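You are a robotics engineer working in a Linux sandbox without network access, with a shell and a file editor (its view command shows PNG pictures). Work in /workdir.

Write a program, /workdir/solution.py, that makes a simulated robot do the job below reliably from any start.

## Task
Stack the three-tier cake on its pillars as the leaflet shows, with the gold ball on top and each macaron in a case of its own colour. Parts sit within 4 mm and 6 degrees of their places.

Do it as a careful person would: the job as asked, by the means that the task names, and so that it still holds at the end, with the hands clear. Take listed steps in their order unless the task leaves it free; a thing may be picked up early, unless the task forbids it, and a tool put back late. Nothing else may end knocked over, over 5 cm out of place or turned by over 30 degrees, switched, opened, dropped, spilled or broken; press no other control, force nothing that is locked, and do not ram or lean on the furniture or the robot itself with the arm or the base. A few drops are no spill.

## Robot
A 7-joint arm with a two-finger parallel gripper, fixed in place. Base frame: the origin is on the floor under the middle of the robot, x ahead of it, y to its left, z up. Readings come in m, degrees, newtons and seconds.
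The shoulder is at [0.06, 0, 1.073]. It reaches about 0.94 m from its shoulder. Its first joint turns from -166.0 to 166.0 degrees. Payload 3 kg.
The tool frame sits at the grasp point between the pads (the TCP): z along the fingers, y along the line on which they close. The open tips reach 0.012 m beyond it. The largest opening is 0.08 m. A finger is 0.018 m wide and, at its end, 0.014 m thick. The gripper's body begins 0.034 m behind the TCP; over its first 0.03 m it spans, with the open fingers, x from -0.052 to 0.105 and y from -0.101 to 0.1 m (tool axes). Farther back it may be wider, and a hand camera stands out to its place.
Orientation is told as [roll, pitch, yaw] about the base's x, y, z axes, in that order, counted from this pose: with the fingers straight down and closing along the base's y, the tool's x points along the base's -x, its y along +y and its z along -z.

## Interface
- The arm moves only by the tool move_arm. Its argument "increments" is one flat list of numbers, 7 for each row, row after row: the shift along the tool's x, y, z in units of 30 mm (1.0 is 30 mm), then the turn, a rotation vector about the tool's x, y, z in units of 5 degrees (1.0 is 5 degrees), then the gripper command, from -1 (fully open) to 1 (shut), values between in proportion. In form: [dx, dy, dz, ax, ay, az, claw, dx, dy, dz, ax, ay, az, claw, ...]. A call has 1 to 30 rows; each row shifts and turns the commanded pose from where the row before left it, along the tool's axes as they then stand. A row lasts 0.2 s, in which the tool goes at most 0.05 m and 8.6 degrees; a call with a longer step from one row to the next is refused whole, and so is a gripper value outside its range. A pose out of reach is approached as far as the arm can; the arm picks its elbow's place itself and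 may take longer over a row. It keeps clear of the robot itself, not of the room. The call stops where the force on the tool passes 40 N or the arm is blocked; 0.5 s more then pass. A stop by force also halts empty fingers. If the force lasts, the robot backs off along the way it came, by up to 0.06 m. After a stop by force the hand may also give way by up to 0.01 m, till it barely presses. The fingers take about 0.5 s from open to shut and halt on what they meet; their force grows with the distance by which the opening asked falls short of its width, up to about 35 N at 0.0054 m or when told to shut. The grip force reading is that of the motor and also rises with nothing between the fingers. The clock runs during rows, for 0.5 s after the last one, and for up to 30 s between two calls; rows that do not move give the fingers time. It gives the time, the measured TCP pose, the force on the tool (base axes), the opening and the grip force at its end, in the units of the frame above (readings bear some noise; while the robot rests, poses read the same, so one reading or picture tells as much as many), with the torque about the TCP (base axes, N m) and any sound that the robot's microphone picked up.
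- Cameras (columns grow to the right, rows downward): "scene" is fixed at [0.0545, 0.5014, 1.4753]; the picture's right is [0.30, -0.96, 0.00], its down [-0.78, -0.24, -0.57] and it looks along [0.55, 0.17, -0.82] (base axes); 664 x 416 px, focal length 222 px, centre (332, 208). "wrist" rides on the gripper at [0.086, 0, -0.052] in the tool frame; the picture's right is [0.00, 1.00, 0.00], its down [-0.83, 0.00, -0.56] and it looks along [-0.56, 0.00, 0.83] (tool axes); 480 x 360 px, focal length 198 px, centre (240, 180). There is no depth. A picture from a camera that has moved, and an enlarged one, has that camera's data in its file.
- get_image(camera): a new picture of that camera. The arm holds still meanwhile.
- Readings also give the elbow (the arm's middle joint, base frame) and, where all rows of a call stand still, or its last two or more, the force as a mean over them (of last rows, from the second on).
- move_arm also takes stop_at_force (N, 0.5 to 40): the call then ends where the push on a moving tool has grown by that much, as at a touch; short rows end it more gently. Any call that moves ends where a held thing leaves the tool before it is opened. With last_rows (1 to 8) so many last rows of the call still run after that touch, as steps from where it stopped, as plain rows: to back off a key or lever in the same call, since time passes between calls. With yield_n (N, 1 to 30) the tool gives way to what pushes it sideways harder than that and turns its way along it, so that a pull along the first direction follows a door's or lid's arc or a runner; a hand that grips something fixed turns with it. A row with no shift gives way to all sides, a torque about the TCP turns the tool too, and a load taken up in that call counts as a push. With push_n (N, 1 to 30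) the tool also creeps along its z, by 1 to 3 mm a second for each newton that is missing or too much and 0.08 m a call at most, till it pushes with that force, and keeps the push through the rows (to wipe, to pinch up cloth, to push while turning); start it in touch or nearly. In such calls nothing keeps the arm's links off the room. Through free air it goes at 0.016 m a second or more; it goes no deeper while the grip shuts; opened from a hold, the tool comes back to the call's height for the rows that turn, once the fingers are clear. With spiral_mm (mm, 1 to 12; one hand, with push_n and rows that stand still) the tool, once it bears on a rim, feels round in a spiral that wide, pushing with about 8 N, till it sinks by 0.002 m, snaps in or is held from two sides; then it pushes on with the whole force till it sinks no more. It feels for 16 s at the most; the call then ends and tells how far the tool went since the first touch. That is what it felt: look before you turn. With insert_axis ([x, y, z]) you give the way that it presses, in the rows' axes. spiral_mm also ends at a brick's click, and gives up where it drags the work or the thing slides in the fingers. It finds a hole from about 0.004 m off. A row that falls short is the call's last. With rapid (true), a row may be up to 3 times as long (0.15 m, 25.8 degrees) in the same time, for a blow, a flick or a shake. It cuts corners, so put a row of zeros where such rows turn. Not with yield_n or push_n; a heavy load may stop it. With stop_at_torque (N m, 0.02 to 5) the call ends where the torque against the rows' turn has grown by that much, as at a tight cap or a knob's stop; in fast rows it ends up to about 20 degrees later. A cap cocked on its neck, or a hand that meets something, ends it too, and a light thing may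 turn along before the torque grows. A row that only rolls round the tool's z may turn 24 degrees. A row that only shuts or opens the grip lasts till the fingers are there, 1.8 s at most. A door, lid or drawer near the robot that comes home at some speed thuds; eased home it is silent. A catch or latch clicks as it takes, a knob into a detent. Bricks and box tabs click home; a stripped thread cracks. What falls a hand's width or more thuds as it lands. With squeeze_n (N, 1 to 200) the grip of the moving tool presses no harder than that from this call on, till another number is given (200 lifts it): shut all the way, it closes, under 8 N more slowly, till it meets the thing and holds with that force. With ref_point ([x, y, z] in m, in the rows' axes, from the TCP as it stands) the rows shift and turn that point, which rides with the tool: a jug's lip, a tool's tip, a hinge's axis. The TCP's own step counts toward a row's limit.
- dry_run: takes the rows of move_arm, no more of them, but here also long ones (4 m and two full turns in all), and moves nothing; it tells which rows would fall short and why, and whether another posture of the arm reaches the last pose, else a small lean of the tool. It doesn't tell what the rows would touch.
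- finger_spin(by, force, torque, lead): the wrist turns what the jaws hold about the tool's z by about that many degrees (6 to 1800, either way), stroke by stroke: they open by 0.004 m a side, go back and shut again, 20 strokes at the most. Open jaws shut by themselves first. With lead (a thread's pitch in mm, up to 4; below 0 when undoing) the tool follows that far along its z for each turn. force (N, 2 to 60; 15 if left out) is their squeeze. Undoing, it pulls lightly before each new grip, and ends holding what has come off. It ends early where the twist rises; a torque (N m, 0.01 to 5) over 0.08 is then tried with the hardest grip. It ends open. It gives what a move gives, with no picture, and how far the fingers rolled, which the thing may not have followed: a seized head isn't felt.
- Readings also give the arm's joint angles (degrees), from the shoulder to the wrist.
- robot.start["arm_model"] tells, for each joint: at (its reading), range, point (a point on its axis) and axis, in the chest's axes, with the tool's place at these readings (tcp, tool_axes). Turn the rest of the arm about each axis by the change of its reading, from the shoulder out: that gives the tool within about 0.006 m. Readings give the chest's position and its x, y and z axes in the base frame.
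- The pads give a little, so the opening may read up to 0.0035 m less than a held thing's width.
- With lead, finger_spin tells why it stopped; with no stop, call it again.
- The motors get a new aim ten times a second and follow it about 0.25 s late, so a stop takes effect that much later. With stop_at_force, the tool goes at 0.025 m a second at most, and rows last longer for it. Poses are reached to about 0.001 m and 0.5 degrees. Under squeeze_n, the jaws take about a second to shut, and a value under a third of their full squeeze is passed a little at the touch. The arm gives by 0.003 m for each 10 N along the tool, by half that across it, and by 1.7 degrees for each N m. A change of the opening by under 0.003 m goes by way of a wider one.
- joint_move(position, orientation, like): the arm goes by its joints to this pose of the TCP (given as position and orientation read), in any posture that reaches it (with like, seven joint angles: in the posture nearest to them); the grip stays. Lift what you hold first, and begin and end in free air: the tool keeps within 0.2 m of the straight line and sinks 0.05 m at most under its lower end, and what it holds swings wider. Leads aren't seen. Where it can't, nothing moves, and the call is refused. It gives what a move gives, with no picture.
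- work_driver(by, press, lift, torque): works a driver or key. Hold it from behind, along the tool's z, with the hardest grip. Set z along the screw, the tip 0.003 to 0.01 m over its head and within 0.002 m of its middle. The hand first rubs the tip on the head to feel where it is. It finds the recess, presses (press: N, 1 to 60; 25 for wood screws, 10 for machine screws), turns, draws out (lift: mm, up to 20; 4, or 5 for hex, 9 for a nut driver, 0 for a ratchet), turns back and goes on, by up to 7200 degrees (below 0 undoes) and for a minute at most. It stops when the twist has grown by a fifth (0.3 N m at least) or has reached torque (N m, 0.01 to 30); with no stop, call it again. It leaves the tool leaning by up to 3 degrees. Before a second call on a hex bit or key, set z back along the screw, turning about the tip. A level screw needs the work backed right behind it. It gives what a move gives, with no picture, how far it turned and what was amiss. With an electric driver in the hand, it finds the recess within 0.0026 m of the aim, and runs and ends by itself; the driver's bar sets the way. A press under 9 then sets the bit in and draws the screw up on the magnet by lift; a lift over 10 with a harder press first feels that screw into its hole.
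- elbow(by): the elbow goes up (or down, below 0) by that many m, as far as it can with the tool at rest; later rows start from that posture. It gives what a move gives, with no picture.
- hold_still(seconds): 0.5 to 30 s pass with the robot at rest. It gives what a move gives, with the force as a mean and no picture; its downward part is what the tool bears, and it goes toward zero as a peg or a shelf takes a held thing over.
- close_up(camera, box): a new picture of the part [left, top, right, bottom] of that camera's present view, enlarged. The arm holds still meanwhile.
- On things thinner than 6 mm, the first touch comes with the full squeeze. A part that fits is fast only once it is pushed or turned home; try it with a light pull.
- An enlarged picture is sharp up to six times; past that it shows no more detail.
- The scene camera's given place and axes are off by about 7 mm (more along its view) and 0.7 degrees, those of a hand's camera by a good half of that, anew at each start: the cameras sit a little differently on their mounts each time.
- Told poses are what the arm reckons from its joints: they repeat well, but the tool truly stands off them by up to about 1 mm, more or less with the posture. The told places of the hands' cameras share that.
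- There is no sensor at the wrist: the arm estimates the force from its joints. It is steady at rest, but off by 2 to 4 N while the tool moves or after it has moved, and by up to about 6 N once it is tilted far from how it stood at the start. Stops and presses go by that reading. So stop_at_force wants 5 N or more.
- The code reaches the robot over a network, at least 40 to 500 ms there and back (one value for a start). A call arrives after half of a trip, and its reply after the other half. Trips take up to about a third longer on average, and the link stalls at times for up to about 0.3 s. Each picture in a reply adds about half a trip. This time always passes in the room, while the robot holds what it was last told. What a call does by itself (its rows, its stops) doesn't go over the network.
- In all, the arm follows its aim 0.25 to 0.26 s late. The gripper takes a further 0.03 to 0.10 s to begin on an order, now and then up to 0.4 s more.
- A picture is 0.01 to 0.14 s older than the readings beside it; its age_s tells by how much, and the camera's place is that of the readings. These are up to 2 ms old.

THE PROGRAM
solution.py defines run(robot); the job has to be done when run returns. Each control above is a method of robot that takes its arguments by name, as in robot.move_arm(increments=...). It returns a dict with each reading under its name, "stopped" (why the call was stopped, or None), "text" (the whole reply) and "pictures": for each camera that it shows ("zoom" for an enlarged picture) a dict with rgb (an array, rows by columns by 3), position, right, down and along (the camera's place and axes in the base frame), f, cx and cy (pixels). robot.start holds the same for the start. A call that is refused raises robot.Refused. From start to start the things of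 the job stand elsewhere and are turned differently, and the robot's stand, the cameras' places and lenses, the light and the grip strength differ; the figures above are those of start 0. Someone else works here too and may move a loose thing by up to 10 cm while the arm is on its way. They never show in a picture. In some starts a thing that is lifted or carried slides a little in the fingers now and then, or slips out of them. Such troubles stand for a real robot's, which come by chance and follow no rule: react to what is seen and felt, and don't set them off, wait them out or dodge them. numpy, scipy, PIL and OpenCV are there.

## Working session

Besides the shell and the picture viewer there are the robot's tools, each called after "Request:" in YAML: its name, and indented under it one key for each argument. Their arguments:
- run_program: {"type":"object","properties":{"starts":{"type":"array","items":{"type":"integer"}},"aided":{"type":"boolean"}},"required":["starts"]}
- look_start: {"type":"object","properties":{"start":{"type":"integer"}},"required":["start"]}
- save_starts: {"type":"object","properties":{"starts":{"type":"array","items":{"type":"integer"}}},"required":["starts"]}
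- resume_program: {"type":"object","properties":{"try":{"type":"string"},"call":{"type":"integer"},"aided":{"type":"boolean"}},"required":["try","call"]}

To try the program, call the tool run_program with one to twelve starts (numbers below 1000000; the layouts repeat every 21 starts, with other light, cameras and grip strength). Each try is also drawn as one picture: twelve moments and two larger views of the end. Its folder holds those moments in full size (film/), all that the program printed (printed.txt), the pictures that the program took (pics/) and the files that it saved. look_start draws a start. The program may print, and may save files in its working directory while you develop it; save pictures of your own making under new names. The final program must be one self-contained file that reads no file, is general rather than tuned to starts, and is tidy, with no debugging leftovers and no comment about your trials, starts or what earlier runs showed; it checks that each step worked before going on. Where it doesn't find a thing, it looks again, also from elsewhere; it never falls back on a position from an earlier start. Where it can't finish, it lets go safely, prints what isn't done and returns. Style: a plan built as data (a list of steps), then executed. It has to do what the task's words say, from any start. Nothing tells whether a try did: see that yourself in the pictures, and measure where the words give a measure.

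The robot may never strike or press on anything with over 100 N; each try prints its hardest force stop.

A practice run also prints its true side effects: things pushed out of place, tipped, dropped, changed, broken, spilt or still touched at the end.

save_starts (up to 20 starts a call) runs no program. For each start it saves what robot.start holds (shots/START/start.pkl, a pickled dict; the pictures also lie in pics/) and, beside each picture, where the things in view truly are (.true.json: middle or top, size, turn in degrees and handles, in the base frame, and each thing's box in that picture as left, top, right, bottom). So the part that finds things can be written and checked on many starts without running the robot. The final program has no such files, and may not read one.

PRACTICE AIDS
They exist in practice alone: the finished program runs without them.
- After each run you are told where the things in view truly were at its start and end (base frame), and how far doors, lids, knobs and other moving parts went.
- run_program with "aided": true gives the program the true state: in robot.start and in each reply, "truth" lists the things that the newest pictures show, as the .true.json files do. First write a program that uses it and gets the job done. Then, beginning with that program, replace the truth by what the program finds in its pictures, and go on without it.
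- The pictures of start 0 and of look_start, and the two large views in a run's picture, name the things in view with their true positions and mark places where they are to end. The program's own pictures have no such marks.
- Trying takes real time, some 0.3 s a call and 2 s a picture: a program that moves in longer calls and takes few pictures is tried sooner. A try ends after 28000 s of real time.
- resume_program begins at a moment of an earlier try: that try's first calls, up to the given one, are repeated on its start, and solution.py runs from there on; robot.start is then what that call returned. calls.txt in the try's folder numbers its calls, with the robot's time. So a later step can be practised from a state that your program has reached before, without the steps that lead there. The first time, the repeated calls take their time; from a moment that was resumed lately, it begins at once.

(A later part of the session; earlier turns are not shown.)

```bash
cd /workdir && wc -l src/*.py && cat src/10_head.py src/15_solids.py
```

```text
  145 src/10_head.py
   73 src/15_solids.py
  317 src/20_vision.py
  240 src/25_models.py
  153 src/30_motion.py
  178 src/40_find.py
   80 src/50_scene.py
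  117 src/60_hand.py
  329 src/70_job.py
 1632 total
"""Stacks the three-tier cake in the leaflet's order.

The hand camera is calibrated on the bottom tier's sockets, every part is measured just before it is
gripped and again in the hand, and every placing is felt home and then checked in a picture.
Lengths are in metres, angles in degrees, and a part's origin is the middle of its underside.
"""
import itertools
from dataclasses import dataclass

import cv2
import numpy as np
from scipy.ndimage import gaussian_filter1d
from scipy.optimize import least_squares
from scipy.spatial.transform import Rotation

X, Y, Z = np.eye(3)

USUAL_COUNTER_HEIGHT = 0.74
SHOULDER = np.array([0.06, 0.0, 1.073])
FINGER_TIP, FULL_OPENING, CEILING = 0.012, 0.08, 1.13


class Trouble(Exception):
    """An attempt at a step has failed."""


class NoWay(Trouble):
    """The arm can't get to a pose."""


class Slipped(Trouble):
    """The held part has left the fingers."""


# ---------------------------------------------------------------------------------------- geometry

def unit(v):
    return v / np.maximum(np.linalg.norm(v, axis=-1, keepdims=True), 1e-12)


def flat(v):
    return np.asarray(v) * [1.0, 1.0, 0.0]


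def heading(angle):
    a = np.radians(angle)
    return np.stack([np.cos(a), np.sin(a), np.zeros_like(a)], axis=-1)


def bearing(v):
    return np.degrees(np.arctan2(v[..., 1], v[..., 0]))


def wrap(angle, period=360.0):
    return (angle + period / 2) % period - period / 2


def turn(axis, angle=1.0):
    return Rotation.from_rotvec(np.radians(angle) * np.asarray(axis, float)).as_matrix()


def turn_vector(R):
    return np.degrees(Rotation.from_matrix(R).as_rotvec())


def angle_between(a, b):
    return float(np.degrees(np.arccos(np.clip(unit(a) @ unit(b), -1.0, 1.0))))


def swing(a, b):
    """The smallest rotation that takes direction a to direction b."""
    return turn(unit(np.cross(a, b)), angle_between(a, b))


FINGERS_DOWN = np.diag([-1.0, 1.0, -1.0])


def hand_axes(yaw, pitch=0.0):
    """Fingers down and turned by yaw; a positive pitch raises the camera's side."""
    return turn(Z, yaw) @ FINGERS_DOWN @ turn(Y, pitch)


class Pose:
    def __init__(self, p=(0.0, 0.0, 0.0), R=np.eye(3)):
        self.p, self.R = np.array(p, float), np.array(R, float)

    def __matmul__(self, other):
        return Pose(self.p + self.R @ other.p, self.R @ other.R)

    def __call__(self, points):
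        return np.asarray(points) @ self.R.T + self.p

    @property
    def inverse(self):
        return Pose(-self.R.T @ self.p, self.R.T)

    @property
    def axis(self):
        return self.R[:, 2]

    @property
    def yaw(self):
        return float(bearing(swing(self.axis, Z) @ self.R[:, 0]))

    @property
    def lean(self):
        return angle_between(self.axis, Z)

    def shifted(self, shift):
        return Pose(self.p + shift, self.R)

    def turned(self, R, pivot):
        return Pose(pivot + R @ (self.p - pivot), R @ self.R)

    def toward(self, other, share):
        return Pose(self.p + share * (other.p - self.p), self.R @ turn(turn_vector(self.R.T @ other.R), share))

    def gap(self, other):
        """Distance and angle to another pose."""
        return float(np.linalg.norm(other.p - self.p)), float(np.linalg.norm(turn_vector(self.R.T @ other.R)))


def upright(p, yaw=0.0):
    return Pose(p, turn(Z, yaw))


def circle(radius, z=0.0, count=48):
    return radius * heading(np.arange(count) * 360.0 / count) + z * Z


def span(reach, step):
    return np.arange(-np.floor(reach / step), np.floor(reach / step) + 1) * step


def apart(a, b):
    return float(np.linalg.norm(flat(a - b)))


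CAMERA = Pose([0.086, 0.0, -0.052], np.array([[0, 1, 0], [-0.8274, 0, -0.5616], [-0.5616, 0, 0.8274]]).T)


def camera_at(position, axes):
    """The tool pose that puts the hand camera at a position."""
    return Pose(position - axes @ CAMERA.p, axes)


# ------------------------------------------------------------------------------------------ solids

def signed_distance(beyond):
    return np.sqrt(np.square(np.maximum(beyond, 0)).sum(axis=0)) + np.minimum(np.max(beyond, axis=0), 0)


class Drum:
    """A cylinder round a pose's upright, with rounded edges."""

    def __init__(self, pose, radius, bottom, top, rounding=0.0):
        self.centre, self.axis, self.rounding = pose((bottom + top) / 2 * Z), pose.axis, rounding
        self.radius, self.half = radius - rounding, (top - bottom) / 2 - rounding
        self.size = np.hypot(radius, (top - bottom) / 2)

    def distance(self, points):
        d = points - self.centre
        along = d @ self.axis
        out = np.sqrt(np.maximum(np.einsum("...k,...k", d, d) - along ** 2, 0))
        return signed_distance(np.array([out - self.radius, np.abs(along) - self.half])) - self.rounding


class Block:
    def __init__(self, pose, low, high):
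        self.centre, self.axes = pose(np.add(low, high) / 2), pose.R
        self.half = np.subtract(high, low) / 2
        self.size = np.linalg.norm(self.half)

    def distance(self, points):
        return signed_distance(np.moveaxis(np.abs((points - self.centre) @ self.axes) - self.half, -1, 0))


def clearance(points, solids, enough=0.06):
    """The least distance from the solids of each set of points (the last two axes), up to enough."""
    sets = points.reshape(-1, *points.shape[-2:])
    least = np.full(len(sets), enough)
    low, high = sets.min(axis=1), sets.max(axis=1)
    for solid in solids:
        near = np.linalg.norm(solid.centre - np.clip(solid.centre, low, high), axis=1) < solid.size + enough
        if near.any():
            least[near] = np.minimum(least[near], solid.distance(sets[near]).min(axis=1))
    return least.reshape(points.shape[:-2])


def hidden(points, eye, solids, margin=-0.0007):
    """Whether the line of sight to each point comes nearer than the margin to a solid."""
    shares = np.linspace(0.0, 0.95, 40) ** 1.6
    return clearance(points[:, None] + shares[:, None] * (eye - points)[:, None], solids, 0.01) < margin


def box_skin(xs, ys, zs, spacing):
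    axes = [np.linspace(lo, hi, max(2, int(np.ceil((hi - lo) / spacing)) + 1)) for lo, hi in (xs, ys, zs)]
    grid = np.array(list(itertools.product(*axes)))
    return grid[((grid == grid.min(axis=0)) | (grid == grid.max(axis=0))).any(axis=1)]


HAND_SKIN = np.vstack([
    box_skin((-0.019, 0.019), (-0.1, 0.1), (-0.046, -0.034), 0.0125),
    box_skin((-0.031, 0.031), (-0.103, 0.103), (-0.12, -0.075), 0.035),
    box_skin((-0.024, 0.024), (-0.102, 0.102), (-0.075, -0.06), 0.03),
    box_skin((-0.053, -0.028), (-0.016, 0.016), (-0.085, -0.044), 0.016),
    box_skin((0.072, 0.11), (-0.016, 0.016), (-0.083, -0.046), 0.019),
    box_skin((0.03, 0.072), (-0.006, 0.006), (-0.095, -0.07), 0.02),
    box_skin((-0.045, 0.045), (-0.1, 0.1), (-0.17, -0.12), 0.05),
])
FINGER_PROFILE = [(0.012, 0.0, 0.014), (0.003, 0.0, 0.014), (-0.006, 0.0, 0.014),
                  (-0.015, 0.011, 0.021), (-0.024, 0.01, 0.026), (-0.034, 0.01, 0.026)]


def finger_skin(opening):
    return np.array([(x, side * (opening / 2 + y), z) for z, inner, outer in FINGER_PROFILE
                     for y in (inner, outer) for x in (-0.009, 0.0, 0.009) for side in (-1, 1)])
```

```bash
cd /workdir && cat src/20_vision.py
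```

```text
# ------------------------------------------------------------------------------------------ vision

TINTS = {"pink": (-19.0, 0.12, 19.0), "teal": (182.0, 0.22, 22.0), "yellow": (48.0, 0.24, 13.0),
         "gold": (44.0, 0.24, 24.0), "blue": (232.0, 0.3, 30.0), "wood": (32.0, 0.11, 14.0)}


class Lens:
    """What is known of a camera beyond its told data: how it sits, and the counter's colour in it."""

    def __init__(self, white):
        self.mount, self.white = Pose(), np.array(white, np.float32)


class View:
    def __init__(self, picture, lens, opening=None):
        left, _, right = np.linalg.svd(np.column_stack([picture[k] for k in ("right", "down", "along")]))
        self.told, self.lens, self.opening = Pose(picture["position"], left @ right), lens, opening
        self.f, self.centre = picture["f"], np.array([picture["cx"], picture["cy"]]) - 0.5
        self.rgb = np.asarray(picture["rgb"], np.float32)
        self.size = np.array(self.rgb.shape[1::-1])
        self.channels = {}

    @property
    def pose(self):
        return self.told @ self.lens.mount

    @property
    def tool(self):
        return self.told @ CAMERA.inverse

    def project(self, points):
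        local = self.pose.inverse(points)
        return self.centre + self.f * local[..., :2] / np.maximum(local[..., 2:], 1e-3)

    def ray(self, pixels):
        xy = (np.asarray(pixels) - self.centre) / self.f
        return unit(np.concatenate([xy, np.ones_like(xy[..., :1])], axis=-1) @ self.pose.R.T)

    def pixel_size(self, point):
        return max(float(self.pose.inverse(point)[2]), 0.01) / self.f

    def channel(self, name):
        if name not in self.channels:
            self.channels[name] = self.work_out(name).astype(np.float32)
        return self.channels[name]

    def work_out(self, name):
        if name == "free":
            return self.clear_of_hand()
        if name[0] == "pattern":
            return self.pattern(name[1])
        colour = self.rgb / self.lens.white
        r, g, b = np.moveaxis(colour / (colour.sum(axis=2, keepdims=True) + 0.15), 2, 0)
        if name == "light":
            return np.log(colour.mean(axis=2) + 0.12)
        if name == "warm":
            return (colour[..., 0] - colour[..., 2]) / 2
        if name == "colour":
            return np.dstack([self.channel("light"), 3 * (r - g), 3 * (g - b)])
        hue, fullness, spread = TINTS[name]
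        u, v = r - (g + b) / 2, 0.866 * (g - b)
        off = wrap(np.degrees(np.arctan2(v, u)) - hue) / spread
        share = np.hypot(u, v) / fullness
        return np.minimum(share, 1.0) * np.exp(-off ** 4 - (share / 2.8) ** 8)

    def pattern(self, blur):
        """The picture's detail at one scale, with the lighting evened out."""
        def smooth(image, sigma):
            free = self.channel("free")
            return cv2.GaussianBlur(image * free[..., None], (0, 0), sigma) / (cv2.GaussianBlur(free, (0, 0), sigma)[..., None] + 1e-3)

        detail = smooth(self.channel("colour"), blur) - smooth(self.channel("colour"), 4 * blur)
        return detail / np.sqrt(smooth(detail ** 2, 6 * blur) + np.square([0.03, 0.012, 0.012]))

    def clear_of_hand(self):
        mask = np.ones(self.rgb.shape[:2], np.uint8)
        if self.opening is not None:
            pieces = [[(x, side * (self.opening / 2 + y), z) for x in (-0.011, 0.011) for z, inner, outer in pair
                       for y in (inner + 0.0005, outer + 0.0015)]
                      for pair in zip(FINGER_PROFILE, FINGER_PROFILE[1:]) for side in (-1, 1)]
            pieces.append(list(itertools.product((-0.02, 0.021), (-0.1, 0.1), (-0.033, -0.06))))
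            for piece in pieces:
                cv2.fillConvexPoly(mask, cv2.convexHull(np.int32(self.project(self.tool(piece)))), 0)
        return mask

    def sample(self, name, pixels, border=cv2.BORDER_REPLICATE):
        grid = np.float32(pixels).reshape(len(pixels), -1, 2)
        values = cv2.remap(self.channel(name), grid, None, cv2.INTER_LINEAR, borderMode=border)
        return values.reshape(pixels.shape[:-1] + values.shape[2:])

    def shows(self, pixels):
        return self.sample("free", pixels, cv2.BORDER_CONSTANT) > 0.99


class Map:
    """A level grid on which pictures are laid out as seen from straight above."""

    def __init__(self, centre, half, step):
        self.step = step
        ticks = np.arange(-half, half + step / 2, step)
        self.points = np.dstack([*np.meshgrid(ticks, ticks), np.zeros((len(ticks),) * 2)]) + centre

    def draw(self, view, channel):
        """A channel of a view, and where the view shows the grid at all."""
        pixels = view.project(self.points)
        return view.sample(channel, pixels), view.shows(pixels).astype(np.float32)

    def ring(self, inner, outer):
        """A kernel that averages over a ring."""
        reach = int(outer / self.step) + 2
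        r = np.hypot(*np.mgrid[-reach:reach + 1, -reach:reach + 1]) * self.step
        kernel = np.clip(np.minimum(r - inner if inner else 1.0, outer - r) / self.step + 0.5, 0, 1)
        return np.float32(kernel / kernel.sum())

    def mean(self, image, inner, outer):
        return cv2.filter2D(np.float32(image), -1, self.ring(inner, outer), borderType=cv2.BORDER_CONSTANT)

    def bar(self, image, yaw, length, width):
        """Averages over a rectangle."""
        ticks = span(np.hypot(length, width) / 2 + self.step, self.step)
        along, across, _ = np.moveaxis(np.abs(np.dstack(np.meshgrid(ticks, ticks, [0.0])) @ turn(Z, yaw)), 2, 0)
        kernel = np.clip(np.minimum(length / 2 - along, width / 2 - across) / self.step + 0.5, 0, 1)
        return cv2.filter2D(np.float32(image), -1, np.float32(kernel / kernel.sum()), borderType=cv2.BORDER_CONSTANT)

    def fetched(self, image, offset):
        """Gives each cell the value found at an offset from it."""
        shift = np.float32([[1, 0, -offset[0] / self.step], [0, 1, -offset[1] / self.step]])
        return cv2.warpAffine(np.float32(image), shift, image.shape[::-1])

    def peaks(self, scores, least, spacing, most):
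        """The best places in a stack of scores, each with the number of its layer."""
        score, found = np.max(scores, axis=0), []
        while len(found) < most and score.max() > least:
            row, column = np.unravel_index(score.argmax(), score.shape)
            found.append((self.points[row, column], int(np.argmax([layer[row, column] for layer in scores]))))
            cv2.circle(score, (int(column), int(row)), int(spacing / self.step), -1.0, -1)
        return found


@dataclass
class Edge:
    """Points of a model's edge in one view; the channel falls along the normals, or is colour and just changes."""
    view: View
    points: np.ndarray
    normals: np.ndarray
    channel: str

    def where(self, keep):
        return Edge(self.view, self.points[keep], self.normals[keep], self.channel)


def revolved(profile, count=60):
    return np.vstack([circle(radius, z, count) for radius, z in profile])


def outline_edge(view, pose, body, channel, count=90):
    """The outline of a convex body."""
    pixels = view.project(pose(body))
    order = cv2.convexHull(np.float32(pixels), returnPoints=False)[:, 0]
    order = np.append(order, order[0])
    sides = np.diff(pixels[order], axis=0)
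    marks = np.concatenate([[0.0], np.cumsum(np.linalg.norm(sides, axis=1))])
    places = (np.arange(count) + 0.5) / count * marks[-1]
    points = np.column_stack([np.interp(places, marks, body[order, k]) for k in range(3)])
    return Edge(view, points, unit(sides[np.searchsorted(marks, places) - 1][:, ::-1] * [1, -1]), channel)


def circle_edge(view, pose, centre, radius, channel, falls=1, count=48):
    """A circle round a model's upright; the channel falls outward (1) or inward (-1)."""
    out = circle(1.0, 0.0, count)
    points = centre + radius * out
    pixels = view.project(pose(points))
    normals = unit((view.project(pose(points + 1e-4 * np.cross(Z, out))) - pixels)[:, ::-1] * [1, -1])
    sign = np.sign(np.sum(normals * (view.project(pose(points + 1e-4 * out)) - pixels), axis=1))
    return Edge(view, points, falls * sign[:, None] * normals, channel)


def step_across(edge, pixels, gap):
    """How strongly the picture changes across an edge, for any number of placings of it."""
    before, after = (edge.view.sample(edge.channel, pixels + side * gap * edge.normals) for side in (-1, 1))
    return np.linalg.norm(before - after, axis=-1) if edge.channel == "colour" else before - after


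def trace(edge, pose, reach):
    """Looks across an edge for where the picture has it: the pixels found and their weights."""
    view, size = edge.view, edge.view.pixel_size(pose(edge.points).mean(axis=0))
    pixels = view.project(pose(edge.points))
    span = max(reach / size, 2.5)
    ticks = np.arange(-int(2 * span) - 6, int(2 * span) + 7) / 2
    lines = pixels[:, None] + ticks[:, None] * edge.normals[:, None]
    along = (edge.normals[:, ::-1] * [1, -1])[:, None]
    profile = sum(view.sample(edge.channel, lines + k * along) for k in (-2, -1, 0, 1, 2)) / 5
    slope = -2 * gaussian_filter1d(profile, 2.4, axis=1, order=1, mode="nearest")
    slope = np.linalg.norm(slope, axis=2) if edge.channel == "colour" else slope
    peaked = (slope >= np.roll(slope, 1, axis=1)) & (slope >= np.roll(slope, -1, axis=1)) & (np.abs(ticks) <= span)
    worth = np.sqrt(np.maximum(slope, 0)) * np.exp(-0.5 * (ticks / span) ** 2) * peaked
    best, rows = np.clip(worth.argmax(axis=1), 1, len(ticks) - 2), np.arange(len(pixels))
    a, b, c = (slope[rows, best + k] for k in (-1, 0, 1))
    offsets = ticks[best] + np.clip(0.25 * (a - c) / np.minimum(a - 2 * b + c, -1e-9), -0.25, 0.25)
    found = pixels + offsets[:, None] * edge.normals
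    weights = np.clip((b - 0.004) / 0.03, 0, 1) * (worth.max(axis=1) > 0) * view.shows(found)
    return found, weights, size


def misses(pose, traces):
    """Weighted distances, in millimetres, between a model's edges and those traced."""
    return np.concatenate([1e3 * size * np.sqrt(weights)
                           * np.sum((edge.view.project(pose(edge.points)) - found) * edge.normals, axis=1)
                           for edge, (found, weights, size) in traces])


class Gauge:
    """Measures a shape's pose in some views, leaving out what the given solids or the shape itself hide.

    Changes of pose are shifts (mm) and turns (degrees) along a frame's axes, about a pivot on the shape.
    """

    def __init__(self, shape, views, solids=(), frame=np.eye(3), pivot=None):
        self.shape, self.views, self.solids, self.frame = shape, views, list(solids), frame
        self.pivot = shape.middle if pivot is None else pivot

    def changed(self, pose, change):
        return pose.turned(turn(self.frame @ change[3:]), pose(self.pivot)).shifted(self.frame @ change[:3] / 1e3)

    def edges(self, pose):
        solids, edges = self.solids + self.shape.solids(pose), []
        for edge in (edge for view in self.views for edge in self.shape.edges(view, pose) if len(edge.points)):
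            points = pose(edge.points)
            edges.append(edge.where(edge.view.shows(edge.view.project(points)) & ~hidden(points, edge.view.pose.p, solids)))
        return [edge for edge in edges if len(edge.points)]

    def contrast(self, pose, gap=0.0015):
        return sum(np.tanh(step_across(edge, edge.view.project(pose(edge.points)),
                                       max(gap / edge.view.pixel_size(pose.p), 1.0)) / 0.35).sum() for edge in self.edges(pose))

    def placings(self, pose, points, changes):
        """Where points of the shape come to lie after each of many changes."""
        turns = Rotation.from_rotvec(np.radians(changes[:, 3:] @ self.frame.T)).as_matrix()
        pivot = pose(self.pivot)
        return (pose(points) - pivot) @ turns.transpose(0, 2, 1) + (pivot + changes[:, :3] @ self.frame.T / 1e3)[:, None]

    def search(self, guess, ranges, gap):
        """The change out of a grid at which the edges meet the most contrast."""
        changes = np.array(list(itertools.product(*ranges)), float)
        score = np.zeros(len(changes))
        for edge in self.edges(guess):
            edge = edge.where(slice(None, None, 2))
            pixels = edge.view.project(self.placings(guess, edge.points, changes))
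            steps = step_across(edge, pixels, max(gap / edge.view.pixel_size(guess(self.shape.middle)), 1.0))
            score += np.sum(np.tanh(steps / 0.35) * edge.view.shows(pixels), axis=1)
        return changes[score.argmax()]

    def fit(self, guess, spread, reaches=(0.003, 0.0015, 0.0008), start=np.zeros(6)):
        """The pose that fits best and the share of its edges found; spread is the doubt in the guess."""
        spread, change = np.array(spread, float), np.array(start, float)
        free = spread > 0

        def pose_of(values):
            change[free] = values
            return self.changed(guess, change)

        pose = pose_of(change[free])
        for reach in reaches:
            traces = [(edge, trace(edge, pose, reach)) for edge in self.edges(pose)]
            if sum(len(edge.points) for edge, _ in traces) < 20:
                return pose, 0.0
            near = 1e3 * max(0.25 * reach, 0.5 * min(size for _, (_, _, size) in traces))

            def residuals(values):
                d = misses(pose_of(values), traces) / near
                return np.concatenate([0.6 * np.sign(d) * np.sqrt(np.log1p(d * d)), values / spread[free]])

            pose = pose_of(least_squares(residuals, change[free], max_nfev=12).x)
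        met = [(weights > 0.15) & (np.abs(misses(pose, [(edge, (found, 1.0, size))])) < max(1e3 * size, 0.7))
               for edge, (found, weights, size) in traces]
        return pose, float(np.concatenate(met).mean())



class Portrait:
    """A tier's marbling and rim in a view in which its pose is known; later views are measured against it."""

    def __init__(self, view, tier, pose):
        points, normals = tier.surface
        facing = np.sum(normals * unit(pose.inverse(view.pose.p) - points), axis=1) > 0.25
        points = points[facing & view.shows(view.project(pose(points)))]
        self.points = points[~hidden(pose(points), view.pose.p, tier.solids(pose))]
        self.view, self.pixels = view, view.project(pose(self.points))

    def fit(self, gauge, guess):
        """The pose at which the gauge's view is most like the portrait, and the likeness."""
        view, changes = gauge.views[0], np.array(list(itertools.product(*gauge.shape.slides)), float)
        pixels = view.project(gauge.placings(guess, self.points[::11], changes))
        seen = (view.sample(("pattern", 6), pixels) * view.shows(pixels)[..., None]).reshape(len(changes), -1)
        score = unit(seen) @ self.view.sample(("pattern", 6), self.pixels[::11]).ravel()
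        starts = [guess] + [gauge.changed(guess, change) for change in changes[np.argsort(-score)[:3]]]
        return max((self.refine(gauge, pose) for pose in starts), key=lambda found: found[1])

    def refine(self, gauge, pose):
        view = gauge.views[0]
        for blur in (5.0, 2.5, 1.3):
            shown = view.shows(view.project(pose(self.points)))
            if shown.mean() < 0.4:
                return pose, 0.0
            wanted = self.view.sample(("pattern", blur), self.pixels[shown]).ravel()

            def seen(changes):
                pixels = view.project(gauge.placings(pose, self.points[shown], changes))
                return view.sample(("pattern", blur), pixels).reshape(len(changes), -1)

            def slopes(change):
                return (seen(change + 0.05 * blur * np.eye(6)) - seen(change - 0.05 * blur * np.eye(6))).T / (0.1 * blur)

            change = least_squares(lambda v: seen(v[None])[0] - wanted, np.zeros(6), slopes, loss="soft_l1", f_scale=0.5, max_nfev=9).x
            pose, likeness = gauge.changed(pose, change), float(unit(seen(change[None])[0]) @ unit(wanted))
        return pose, likeness
```

```bash
cd /workdir && cat src/25_models.py src/30_motion.py
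```

```text
# ------------------------------------------------------------------------------------------ shapes

def pinch(height, pitch, depth=0.003):
    """The hand in a part's frame, with the pads' middle on the part's axis."""
    axes = hand_axes(0.0, pitch)
    return Pose(height * Z - depth * axes[:, 2], axes)


class Shape:
    """A kind of thing.

    Drums (radius, bottom, top, rounding) enclose it, and turns about its axis leave it the same. A part is
    approached at an opening, held by one of its grips across its width, may then be off by its play,
    and is released at another opening.
    """
    name, drums, turns = "", (), range(0, 360, 15)
    middle, size = np.zeros(3), 0.0
    grips, opening, width, release, squeeze = (), FULL_OPENING, 0.0, FULL_OPENING, 200
    play, speed, hover, headroom = (1, 1, 2, 1, 1.5, 1), 0.18, 0.05, 0.022
    slides = (span(6, 2), [0], span(12, 1.5), [0], span(14, 2), [0])

    def lead_in(self, grip):
        """The offset from which the fingers slide into a grip."""
        return np.zeros(3)

    def solids(self, pose):
        return [Drum(pose, *drum) for drum in self.drums]

    @property
    def skin(self):
        return np.vstack([circle(radius - (rounding if z in (bottom, top) else 0), z, 24 if radius > 0.03 else 8)
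                          for radius, bottom, top, rounding in self.drums
                          for z in np.linspace(bottom, top, 3 + int((top - bottom) / 0.02))])


class Macaron(Shape):
    RADIUS, HEIGHT = 0.0207, 0.024
    SHELL = [(0.012, 0.012), (0.0165, 0.0108), (0.0202, 0.0075), (RADIUS, 0.0049), (0.0201, 0.0032)]
    BODY = revolved([(radius, 0.012 + side * z) for radius, z in SHELL for side in (-1, 1)])
    drums, middle, size = [(RADIUS, 0.0, HEIGHT, 0.007)], HEIGHT / 2 * Z, 0.024
    grips = [pinch(0.0075 + 0.0127 * np.cos(np.radians(45 - abs(pitch))), pitch) for pitch in range(-50, 51, 10)]
    opening, width, release, squeeze = 0.058, 2 * RADIUS, 0.051, 12
    headroom, play = 0.09, (2, 1, 2, 1.5, 3, 1.5)

    def __init__(self, colour):
        self.name, self.colour = f"{colour} macaron", colour

    def edges(self, view, pose):
        outline, eye = outline_edge(view, pose, self.BODY, self.colour), pose.inverse(view.pose.p) - self.middle
        radius, z = self.SHELL[-1]
        filling = circle_edge(view, pose, self.middle + np.sign(eye[2]) * z * Z, radius, self.colour)
        facing = np.sum(unit(flat(filling.points)) * unit(eye + self.middle - filling.points), axis=1) > 0.45
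        return [outline.where(np.abs(outline.points[:, 2] - self.middle[2]) > 0.0045),
                filling.where(facing & (view.pixel_size(pose.p) < 0.0005))]


class Pillar(Shape):
    def __init__(self, name, radius, length, colour):
        self.name, self.radius, self.length, self.colour = name, radius, length, colour
        self.drums, self.middle, self.size = [(radius, 0.0, length, 0.003)], length / 2 * Z, length / 2
        self.body = revolved([(radius - 0.002, 0.0), (radius, 0.003), (radius, length - 0.003), (radius - 0.002, length)])
        self.grips = [pinch(length - 0.019 + abs(pitch) * 1e-4, pitch) for pitch in (0, -15, 15, -25, 25, -35, -45, -55, -65)]
        self.opening, self.width, self.release, self.squeeze = 2 * radius + 0.016, 2 * radius, 2 * radius + 0.01, 25

    def edges(self, view, pose):
        edges = [outline_edge(view, pose, self.body, "colour", 120)]
        if unit(view.pose.p - pose(self.length * Z)) @ pose.axis > 0.4:
            edges.append(circle_edge(view, pose, self.length * Z, self.radius - 0.002, "colour", 1, 32))
        return edges


class Ball(Shape):
    RADIUS, CENTRE, STICK = 0.016, 0.056, 0.003
    name, colour, middle, size = "gold ball", "gold", CENTRE * Z, 0.06
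    drums = [(RADIUS, CENTRE - RADIUS, CENTRE + RADIUS, RADIUS), (STICK, 0.0, CENTRE, 0.002)]
    STICK_BODY = revolved([(0.001, 0.0), (STICK, 0.004), (STICK, CENTRE - RADIUS + 0.004)])
    grips = [pinch(0.056, pitch, 0.005) for pitch in range(0, -91, -10)]
    opening, width, release, squeeze, play = 0.05, 2 * RADIUS, 0.044, 15, (2, 1, 3, 4, 8, 4)

    def edges(self, view, pose):
        eye = pose.inverse(view.pose.p) - self.middle
        share = self.RADIUS / np.linalg.norm(eye)
        rim = self.middle + self.RADIUS * circle(np.sqrt(1 - share ** 2), share, 60) @ swing(Z, eye).T
        return [outline_edge(view, pose, rim, "gold", 60), outline_edge(view, pose, self.STICK_BODY, "light", 60)]


class Tier(Shape):
    """A cake with gold-ringed sockets in its top."""
    turns = range(0, 360, 90)

    def __init__(self, name, radius, height, socket_circle, ring):
        self.name, self.radius, self.height, self.ring = name, radius, height, ring
        self.sockets = circle(socket_circle, height, 4 if socket_circle else 1)
        self.middle, self.drums = height / 2 * Z, [(socket_circle + 0.02, height - 0.001, height, 0.0)]

    def socket_edges(self, view, pose):
        if unit(view.pose.p - pose(self.height * Z)) @ pose.axis < 0.3:
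            return []
        return [circle_edge(view, pose, centre, radius, "warm", falls, 32)
                for centre in self.sockets for radius, falls in zip(self.ring, (-1, 1))]

    edges = socket_edges


class BottomTier(Tier):
    BOARD, BOARD_TOP = 0.148, 0.012
    CASE_CIRCLE, CASE_RADIUS, CASE_FLOOR, CASE_TOP = 0.1173, 0.025, 0.012, 0.0185

    def __init__(self, *measures):
        super().__init__(*measures)
        self.size = self.BOARD
        self.drums = [(self.BOARD, 0.0, self.BOARD_TOP, 0.0), (self.radius, 0.0, self.height, 0.003)]

    def edges(self, view, pose):
        board = revolved([(self.BOARD, 0.0), (self.BOARD, self.BOARD_TOP)], 180)
        return self.socket_edges(view, pose) + [outline_edge(view, pose, board, "gold", 160)]


class UpperTier(Tier):
    """A cake on a plate with four cups for feet. It is held by one of the sixteen flats of the plate's rim."""
    RIM_BOTTOM, FLOOR, RIM_TOP, RIM_WALL, FOOT, FLAT = 0.014, 0.018, 0.0297, 0.003, 0.0115, 22.5
    speed, hover = 0.12, 0.055
    slides = (span(9, 3), [0], span(6, 3), span(18, 3), span(12, 3), span(4, 4))

    def __init__(self, *measures, rim, foot_circle, lean, bite, squeeze):
        super().__init__(*measures)
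        self.rim, self.size, self.feet, self.squeeze = rim, rim + 0.005, circle(foot_circle, 0.0, 4), squeeze
        self.drums = [(foot_circle + self.FOOT, 0.0, self.RIM_BOTTOM, 0.0), (rim, self.RIM_BOTTOM, self.RIM_TOP, 0.0),
                      (self.radius, self.RIM_BOTTOM, self.height, 0.005)]
        self.cake = revolved([(self.radius, self.RIM_TOP)] + [
            (self.radius - inset, self.height - drop) for inset, drop in ((0, 0.005), (0.0015, 0.0015), (0.005, 0))], 90)
        self.width = (self.RIM_WALL + bite * np.sin(np.radians(lean))) / np.cos(np.radians(lean))
        self.opening = self.release = self.width + 0.004
        self.lean, self.bite = lean, bite
        self.grips = [self.rim_grip(direction, side) for direction in np.arange(self.FLAT / 2, 90, self.FLAT) for side in (0, 180)]

    def rim_grip(self, direction, side):
        """The open hand astride the rim, leaning outward so that the inner finger clears the cake."""
        axes = turn(X, -self.lean) @ hand_axes(side)
        inner_edge, along = np.array([0.0, self.rim - self.RIM_WALL, self.RIM_TOP]), axes[:, 2]
        grip = Pose(inner_edge + (self.opening / 2 - 0.0007) * np.cross(X, along) + (self.bite - FINGER_TIP) * along, axes)
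        return upright(np.zeros(3), direction - 90) @ grip

    @property
    def surface(self):
        """Points on the rim and on the cake's side, and their normals."""
        rings = [(self.rim, z, 1.0, 0.0) for z in np.arange(self.RIM_BOTTOM + 0.003, self.RIM_TOP, 0.0012)]
        rings += [(radius, self.RIM_TOP, 0.0, 1.0) for radius in np.linspace(self.rim - self.RIM_WALL, self.rim, 6)]
        rings += [(self.radius, z, 1.0, 0.0) for z in np.arange(self.RIM_TOP, self.height - 0.004, 0.0015)]
        return revolved([ring[:2] for ring in rings], 180), revolved([ring[2:] for ring in rings], 180)

    def lead_in(self, grip):
        return 0.016 * Z + (0.016 * np.tan(np.radians(self.lean)) - 0.003) * unit(flat(grip.p))

    def edges(self, view, pose):
        wall = circle_edge(view, pose, self.RIM_BOTTOM * Z, self.rim - 0.0007, "colour", 1, 120)
        facing = np.sum(unit(flat(wall.points)) * unit(pose.inverse(view.pose.p) - wall.points), axis=1) > 0.25
        cake = outline_edge(view, pose, self.cake, "colour", 160)
        return self.socket_edges(view, pose) + [wall.where(facing), cake.where(cake.points[:, 2] > self.RIM_TOP + 0.003)] + [
            circle_edge(view, pose, self.RIM_TOP * Z, radius, "light", falls, 120)
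            for radius, falls in ((self.rim, 1), (self.rim - self.RIM_WALL, -1))]


class Feet(Shape):
    """The cups under an upper tier's plate."""

    def __init__(self, tier):
        self.tier, self.middle = tier, tier.middle
        self.foot = revolved([(tier.FOOT, 0.0), (tier.FOOT, tier.RIM_BOTTOM + 0.003)], 36)

    def solids(self, pose):
        return self.tier.solids(pose)[1:] + [Drum(pose @ Pose(foot), self.tier.FOOT, 0.0, 0.02) for foot in self.tier.feet]

    def edges(self, view, pose):
        return [outline_edge(view, pose, self.foot + foot, "colour", 60) for foot in self.tier.feet]


class Rack(Shape):
    """The wooden block that holds the pillars, long ones in one row and short ones in the other."""
    LOW, HIGH, FLOOR = (-0.112, -0.046, 0.0), (0.112, 0.046, 0.031), 0.006
    COLUMNS, ROW, BALL_HOLE = (-0.046, 0.0, 0.046, 0.092), 0.027, -0.093
    name, middle, size = "rack", 0.03 * Z, 0.13

    def solids(self, pose):
        return [Block(pose, self.LOW, self.HIGH)]

    def edges(self, view, pose):
        return [outline_edge(view, pose, np.array(list(itertools.product(*zip(self.LOW, self.HIGH)))), "wood", 160)]

    def stock(self):
        return [(shape, Pose([x, side * self.ROW, self.FLOOR])) for shape, side in ((LONG, -1), (SHORT, 1)) for x in self.COLUMNS]


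class Leaflet(Shape):
    """A leaning sheet: x runs along its foot and y up its face."""
    WIDTH, HEIGHT = 0.42, 0.33

    def solids(self, pose):
        return [Block(pose, (-self.WIDTH / 2, 0.0, -0.12), (self.WIDTH / 2, self.HEIGHT, 0.0))]

    def edges(self, view, pose):
        sheet = np.array([(x * self.WIDTH / 2, y, 0.0) for x in (-1, 1) for y in (0.008, 0.2)])
        edge = outline_edge(view, pose, sheet, "light", 200)
        return [edge.where(np.abs(edge.points[:, 0]) > self.WIDTH / 2 - 1e-6)]


MACARONS = {colour: Macaron(colour) for colour in ("pink", "teal", "yellow")}
LONG, SHORT = Pillar("long pillar", 0.008, 0.110, "white"), Pillar("short pillar", 0.007, 0.092, "gold")
BOTTOM = BottomTier("bottom tier", 0.09, 0.072, 0.0467, (0.0094, 0.0116))
SOCKETS = Tier("sockets", 0.09, 0.072, 0.0467, (0.0094, 0.0116))
MIDDLE = UpperTier("middle tier", 0.06, 0.068, 0.034, (0.0084, 0.0106),
                   rim=0.082, foot_circle=0.0467, lean=30.0, bite=0.012, squeeze=200)
TOP = UpperTier("top tier", 0.037, 0.060, 0.0, (0.0044, 0.0066),
                rim=0.058, foot_circle=0.034, lean=23.0, bite=0.011, squeeze=14)
BALL, RACK, LEAFLET = Ball(), Rack(), Leaflet()


@dataclass(eq=False)
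class Thing:
    shape: Shape
    pose: Pose

    @property
    def middle(self):
        return self.pose(self.shape.middle)

    @property
    def solids(self):
        return self.shape.solids(self.pose)

    @property
    def way_out(self):
        """The direction in which it is lifted: along its axis where it stands in a hole."""
        return self.pose.axis if self.shape in (LONG, SHORT, BALL) and self.pose.lean < 20 else Z


def solids_of(things):
    return [solid for thing in things for solid in thing.solids]


# -------------------------------------------------------------------------------------- kinematics

class Kinematics:
    """Estimates the elbow-up posture for tool poses, to rank them before the robot is asked."""

    LINK_RADIUS = 0.068

    def __init__(self, start):
        model, chest = start["arm_model"], np.array(start["chest position"])
        self.rest = np.radians(model["at"])
        self.points = np.array(model["point"]) + chest
        self.axes = unit(np.array(model["axis"]))
        self.tool = Pose(np.array(model["tcp"]) + chest, np.array(model["tool_axes"]).T)
        self.low, self.high = np.radians(np.array(model["range"]) + [6.0, -6.0]).T
        self.low[3] = np.radians(38.0)

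    def forward(self, q):
        R, t = np.tile(np.eye(3), (len(q), 1, 1)), np.zeros((len(q), 3))
        points, axes = [], []
        for j in range(7):
            points.append(R @ self.points[j] + t)
            axes.append(R @ self.axes[j])
            R = R @ Rotation.from_rotvec(np.outer(q[:, j] - self.rest[j], self.axes[j])).as_matrix()
            t = points[-1] - R @ self.points[j]
        return R @ self.tool.p + t, R @ self.tool.R, np.stack(points, axis=1), np.stack(axes, axis=1)

    def solve(self, poses):
        """Joint angles, whether each pose is reached, and points along the forearm and wrist."""
        goal_p, goal_R = np.array([p.p for p in poses]), np.array([p.R for p in poses])
        usual = np.radians([[azimuth(pose.p), 25.0, 0.0, 110.0, 0.0, 50.0, -twist(pose)] for pose in poses])
        q = np.clip(usual, self.low, self.high)
        weight = np.array([1.0, 1.0, 0.5, 1.0, 1.0, 1.0, 1.0])
        for _ in range(30):
            p, R, points, axes = self.forward(q)
            error = np.hstack([goal_p - p, 0.3 * Rotation.from_matrix(goal_R @ R.transpose(0, 2, 1)).as_rotvec()])
            J = np.concatenate([np.cross(axes, p[:, None] - points), 0.3 * axes], axis=2) * weight[:, None]
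            gain = np.linalg.solve(J.transpose(0, 2, 1) @ J + 4e-4 * np.eye(6), error[..., None])
            q = np.clip(q + np.clip((J @ gain)[..., 0] * weight, -0.3, 0.3), self.low, self.high)
        elbow, wrist, flange = points[:, 3], points[:, 4], p - 0.2 * R[:, :, 2]
        links = [elbow + share * (wrist - elbow) for share in (0.2, 0.4, 0.6, 0.8, 1.0)] + [flange]
        return np.degrees(q), np.linalg.norm(error, axis=1) < 0.002, np.stack(links, axis=1)

    def strain(self, q):
        """Grows as a posture nears a joint's limit, full stretch or the wrist's singular line."""
        room = np.minimum(q - np.degrees(self.low), np.degrees(self.high) - q)
        return (np.square(np.maximum(1 - room / 25, 0)).sum(axis=1)
                + np.square(np.maximum(1 - q[:, 5] / 25, 0)) + np.square(q[:, 4] / 110))


def azimuth(point):
    return float(bearing(point - SHOULDER))


def twist(pose):
    """The hand's turn against the line from the shoulder, within the wrist's range."""
    upright_axes = swing(pose.axis, -Z) @ pose.R
    return wrap(bearing(-upright_axes[:, 0]) - azimuth(pose.p) - 45.0) + 45.0


def line(start, goal, step=0.02):
    """Poses on a straight way on which the wrist doesn't wind past its limits and a load stays level."""
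    yaw = azimuth(goal.p) + twist(goal) - azimuth(start.p) - twist(start)
    unwound = Pose(goal.p, turn(Z, -yaw) @ goal.R)
    distance, angle = start.gap(unwound)
    count = max(1, int(np.ceil(max(distance / step, max(angle, abs(yaw)) / 10))))
    poses = [start.toward(unwound, k / count) for k in range(1, count + 1)]
    return [pose.turned(turn(Z, yaw * k / count), pose.p) for k, pose in enumerate(poses, 1)]


# --------------------------------------------------------------------------------------------- arm

class Arm:
    """Moves the tool along lists of poses and keeps track of the pose last commanded."""

    def __init__(self, robot):
        self.robot = robot
        self.kinematics = Kinematics(robot.start)
        self.claw = max(-1.0, 1 - 2 * robot.start["opening"] / FULL_OPENING)
        self.held_width = 0.0
        self.read(robot.start)
        self.aim, self.readings = self.pose, 1

    def read(self, reply):
        R = Rotation.from_euler("xyz", reply["orientation"], degrees=True).as_matrix()
        self.pose = Pose(reply["position"], R @ FINGERS_DOWN)
        self.opening, self.force = reply["opening"], np.array(reply["ft_force"])

    def rows(self, path):
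        return [float(v) for a, b in zip([self.aim] + path, path)
                for v in (*(a.R.T @ (b.p - a.p) / 0.03), *(turn_vector(a.R.T @ b.R) / 5), self.claw)]

    def can_follow(self, path):
        picks = np.unique(np.linspace(0, len(path) - 1, 30).round().astype(int))
        try:
            return "would fall short" not in self.robot.dry_run(increments=self.rows([path[k] for k in picks]))
        except self.robot.Refused:
            return False

    def paced(self, path, speed):
        """One pose for each row, starting and ending gently."""
        knots = [self.aim] + path
        efforts = [max(d / (0.2 * speed), a / min(8.0, 50 * speed), 1e-9)
                   for d, a in (p.gap(q) for p, q in zip(knots, path))]
        marks = np.concatenate([[0.0], np.cumsum(efforts)])
        count = int(np.ceil(marks[-1])) + (2 if marks[-1] > 1 else 0)
        pace = np.minimum(np.minimum(np.arange(1, count + 1), np.arange(count, 0, -1)), 2.5) if count > 3 else np.ones(count)
        places = np.interp(np.cumsum(pace) / pace.sum() * marks[-1], marks, np.arange(len(knots)))
        legs = np.minimum(places.astype(int), len(path) - 1)
        return [knots[leg].toward(knots[leg + 1], place - leg) for leg, place in zip(legs, places)]

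    def follow(self, path, speed=0.18, rest=0, **options):
        """Runs through the poses; gives the reason where the robot stopped early."""
        poses = self.paced(path, speed)
        poses += [poses[-1]] * rest
        for first in range(0, len(poses), 30):
            chunk = poses[first:first + 30]
            reply = self.robot.move_arm(increments=self.rows(chunk), **options)
            self.read(reply)
            self.aim, self.readings = (self.pose, 1) if reply["stopped"] else (chunk[-1], self.readings)
            if self.opening < 0.4 * self.held_width:
                raise Slipped("it slipped from the fingers")
            if reply["stopped"]:
                return reply["stopped"]
        self.readings = min(self.readings + 1, 4)
        self.aim = self.aim.toward(self.pose, 1.0 if self.aim.gap(self.pose)[0] > 0.004 else 1 / self.readings)
        return None

    def move(self, path, speed=0.18, rest=0):
        stopped = self.follow(path, speed, rest)
        if stopped:
            raise Trouble(f"the arm was stopped: {stopped}")

    def touch(self, goal, force, speed=0.025):
        """Goes straight toward a pose and tells whether the tool met something first."""
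        return self.follow([goal], speed, stop_at_force=force) is not None

    def feel_to(self, goal, speed=0.025):
        """Goes gently to a pose that should be free."""
        self.touch(goal, 7.0, speed)
        if self.pose.gap(goal)[0] > 0.003:
            raise Trouble("the fingers met something on the way")

    def set_opening(self, width, shift=np.zeros(3), **options):
        self.claw = float(np.clip(1 - 2 * width / FULL_OPENING, -1, 1))
        self.read(self.robot.move_arm(increments=self.rows([self.aim.shifted(shift)]), **options))
        self.aim = self.aim.shifted(shift)


    def squeeze(self, force):
        """Shuts the fingers with at most that force and gives it time to build up."""
        self.set_opening(0.0, squeeze_n=force)
        self.read(self.robot.move_arm(increments=self.rows([self.aim] * 4)))
```

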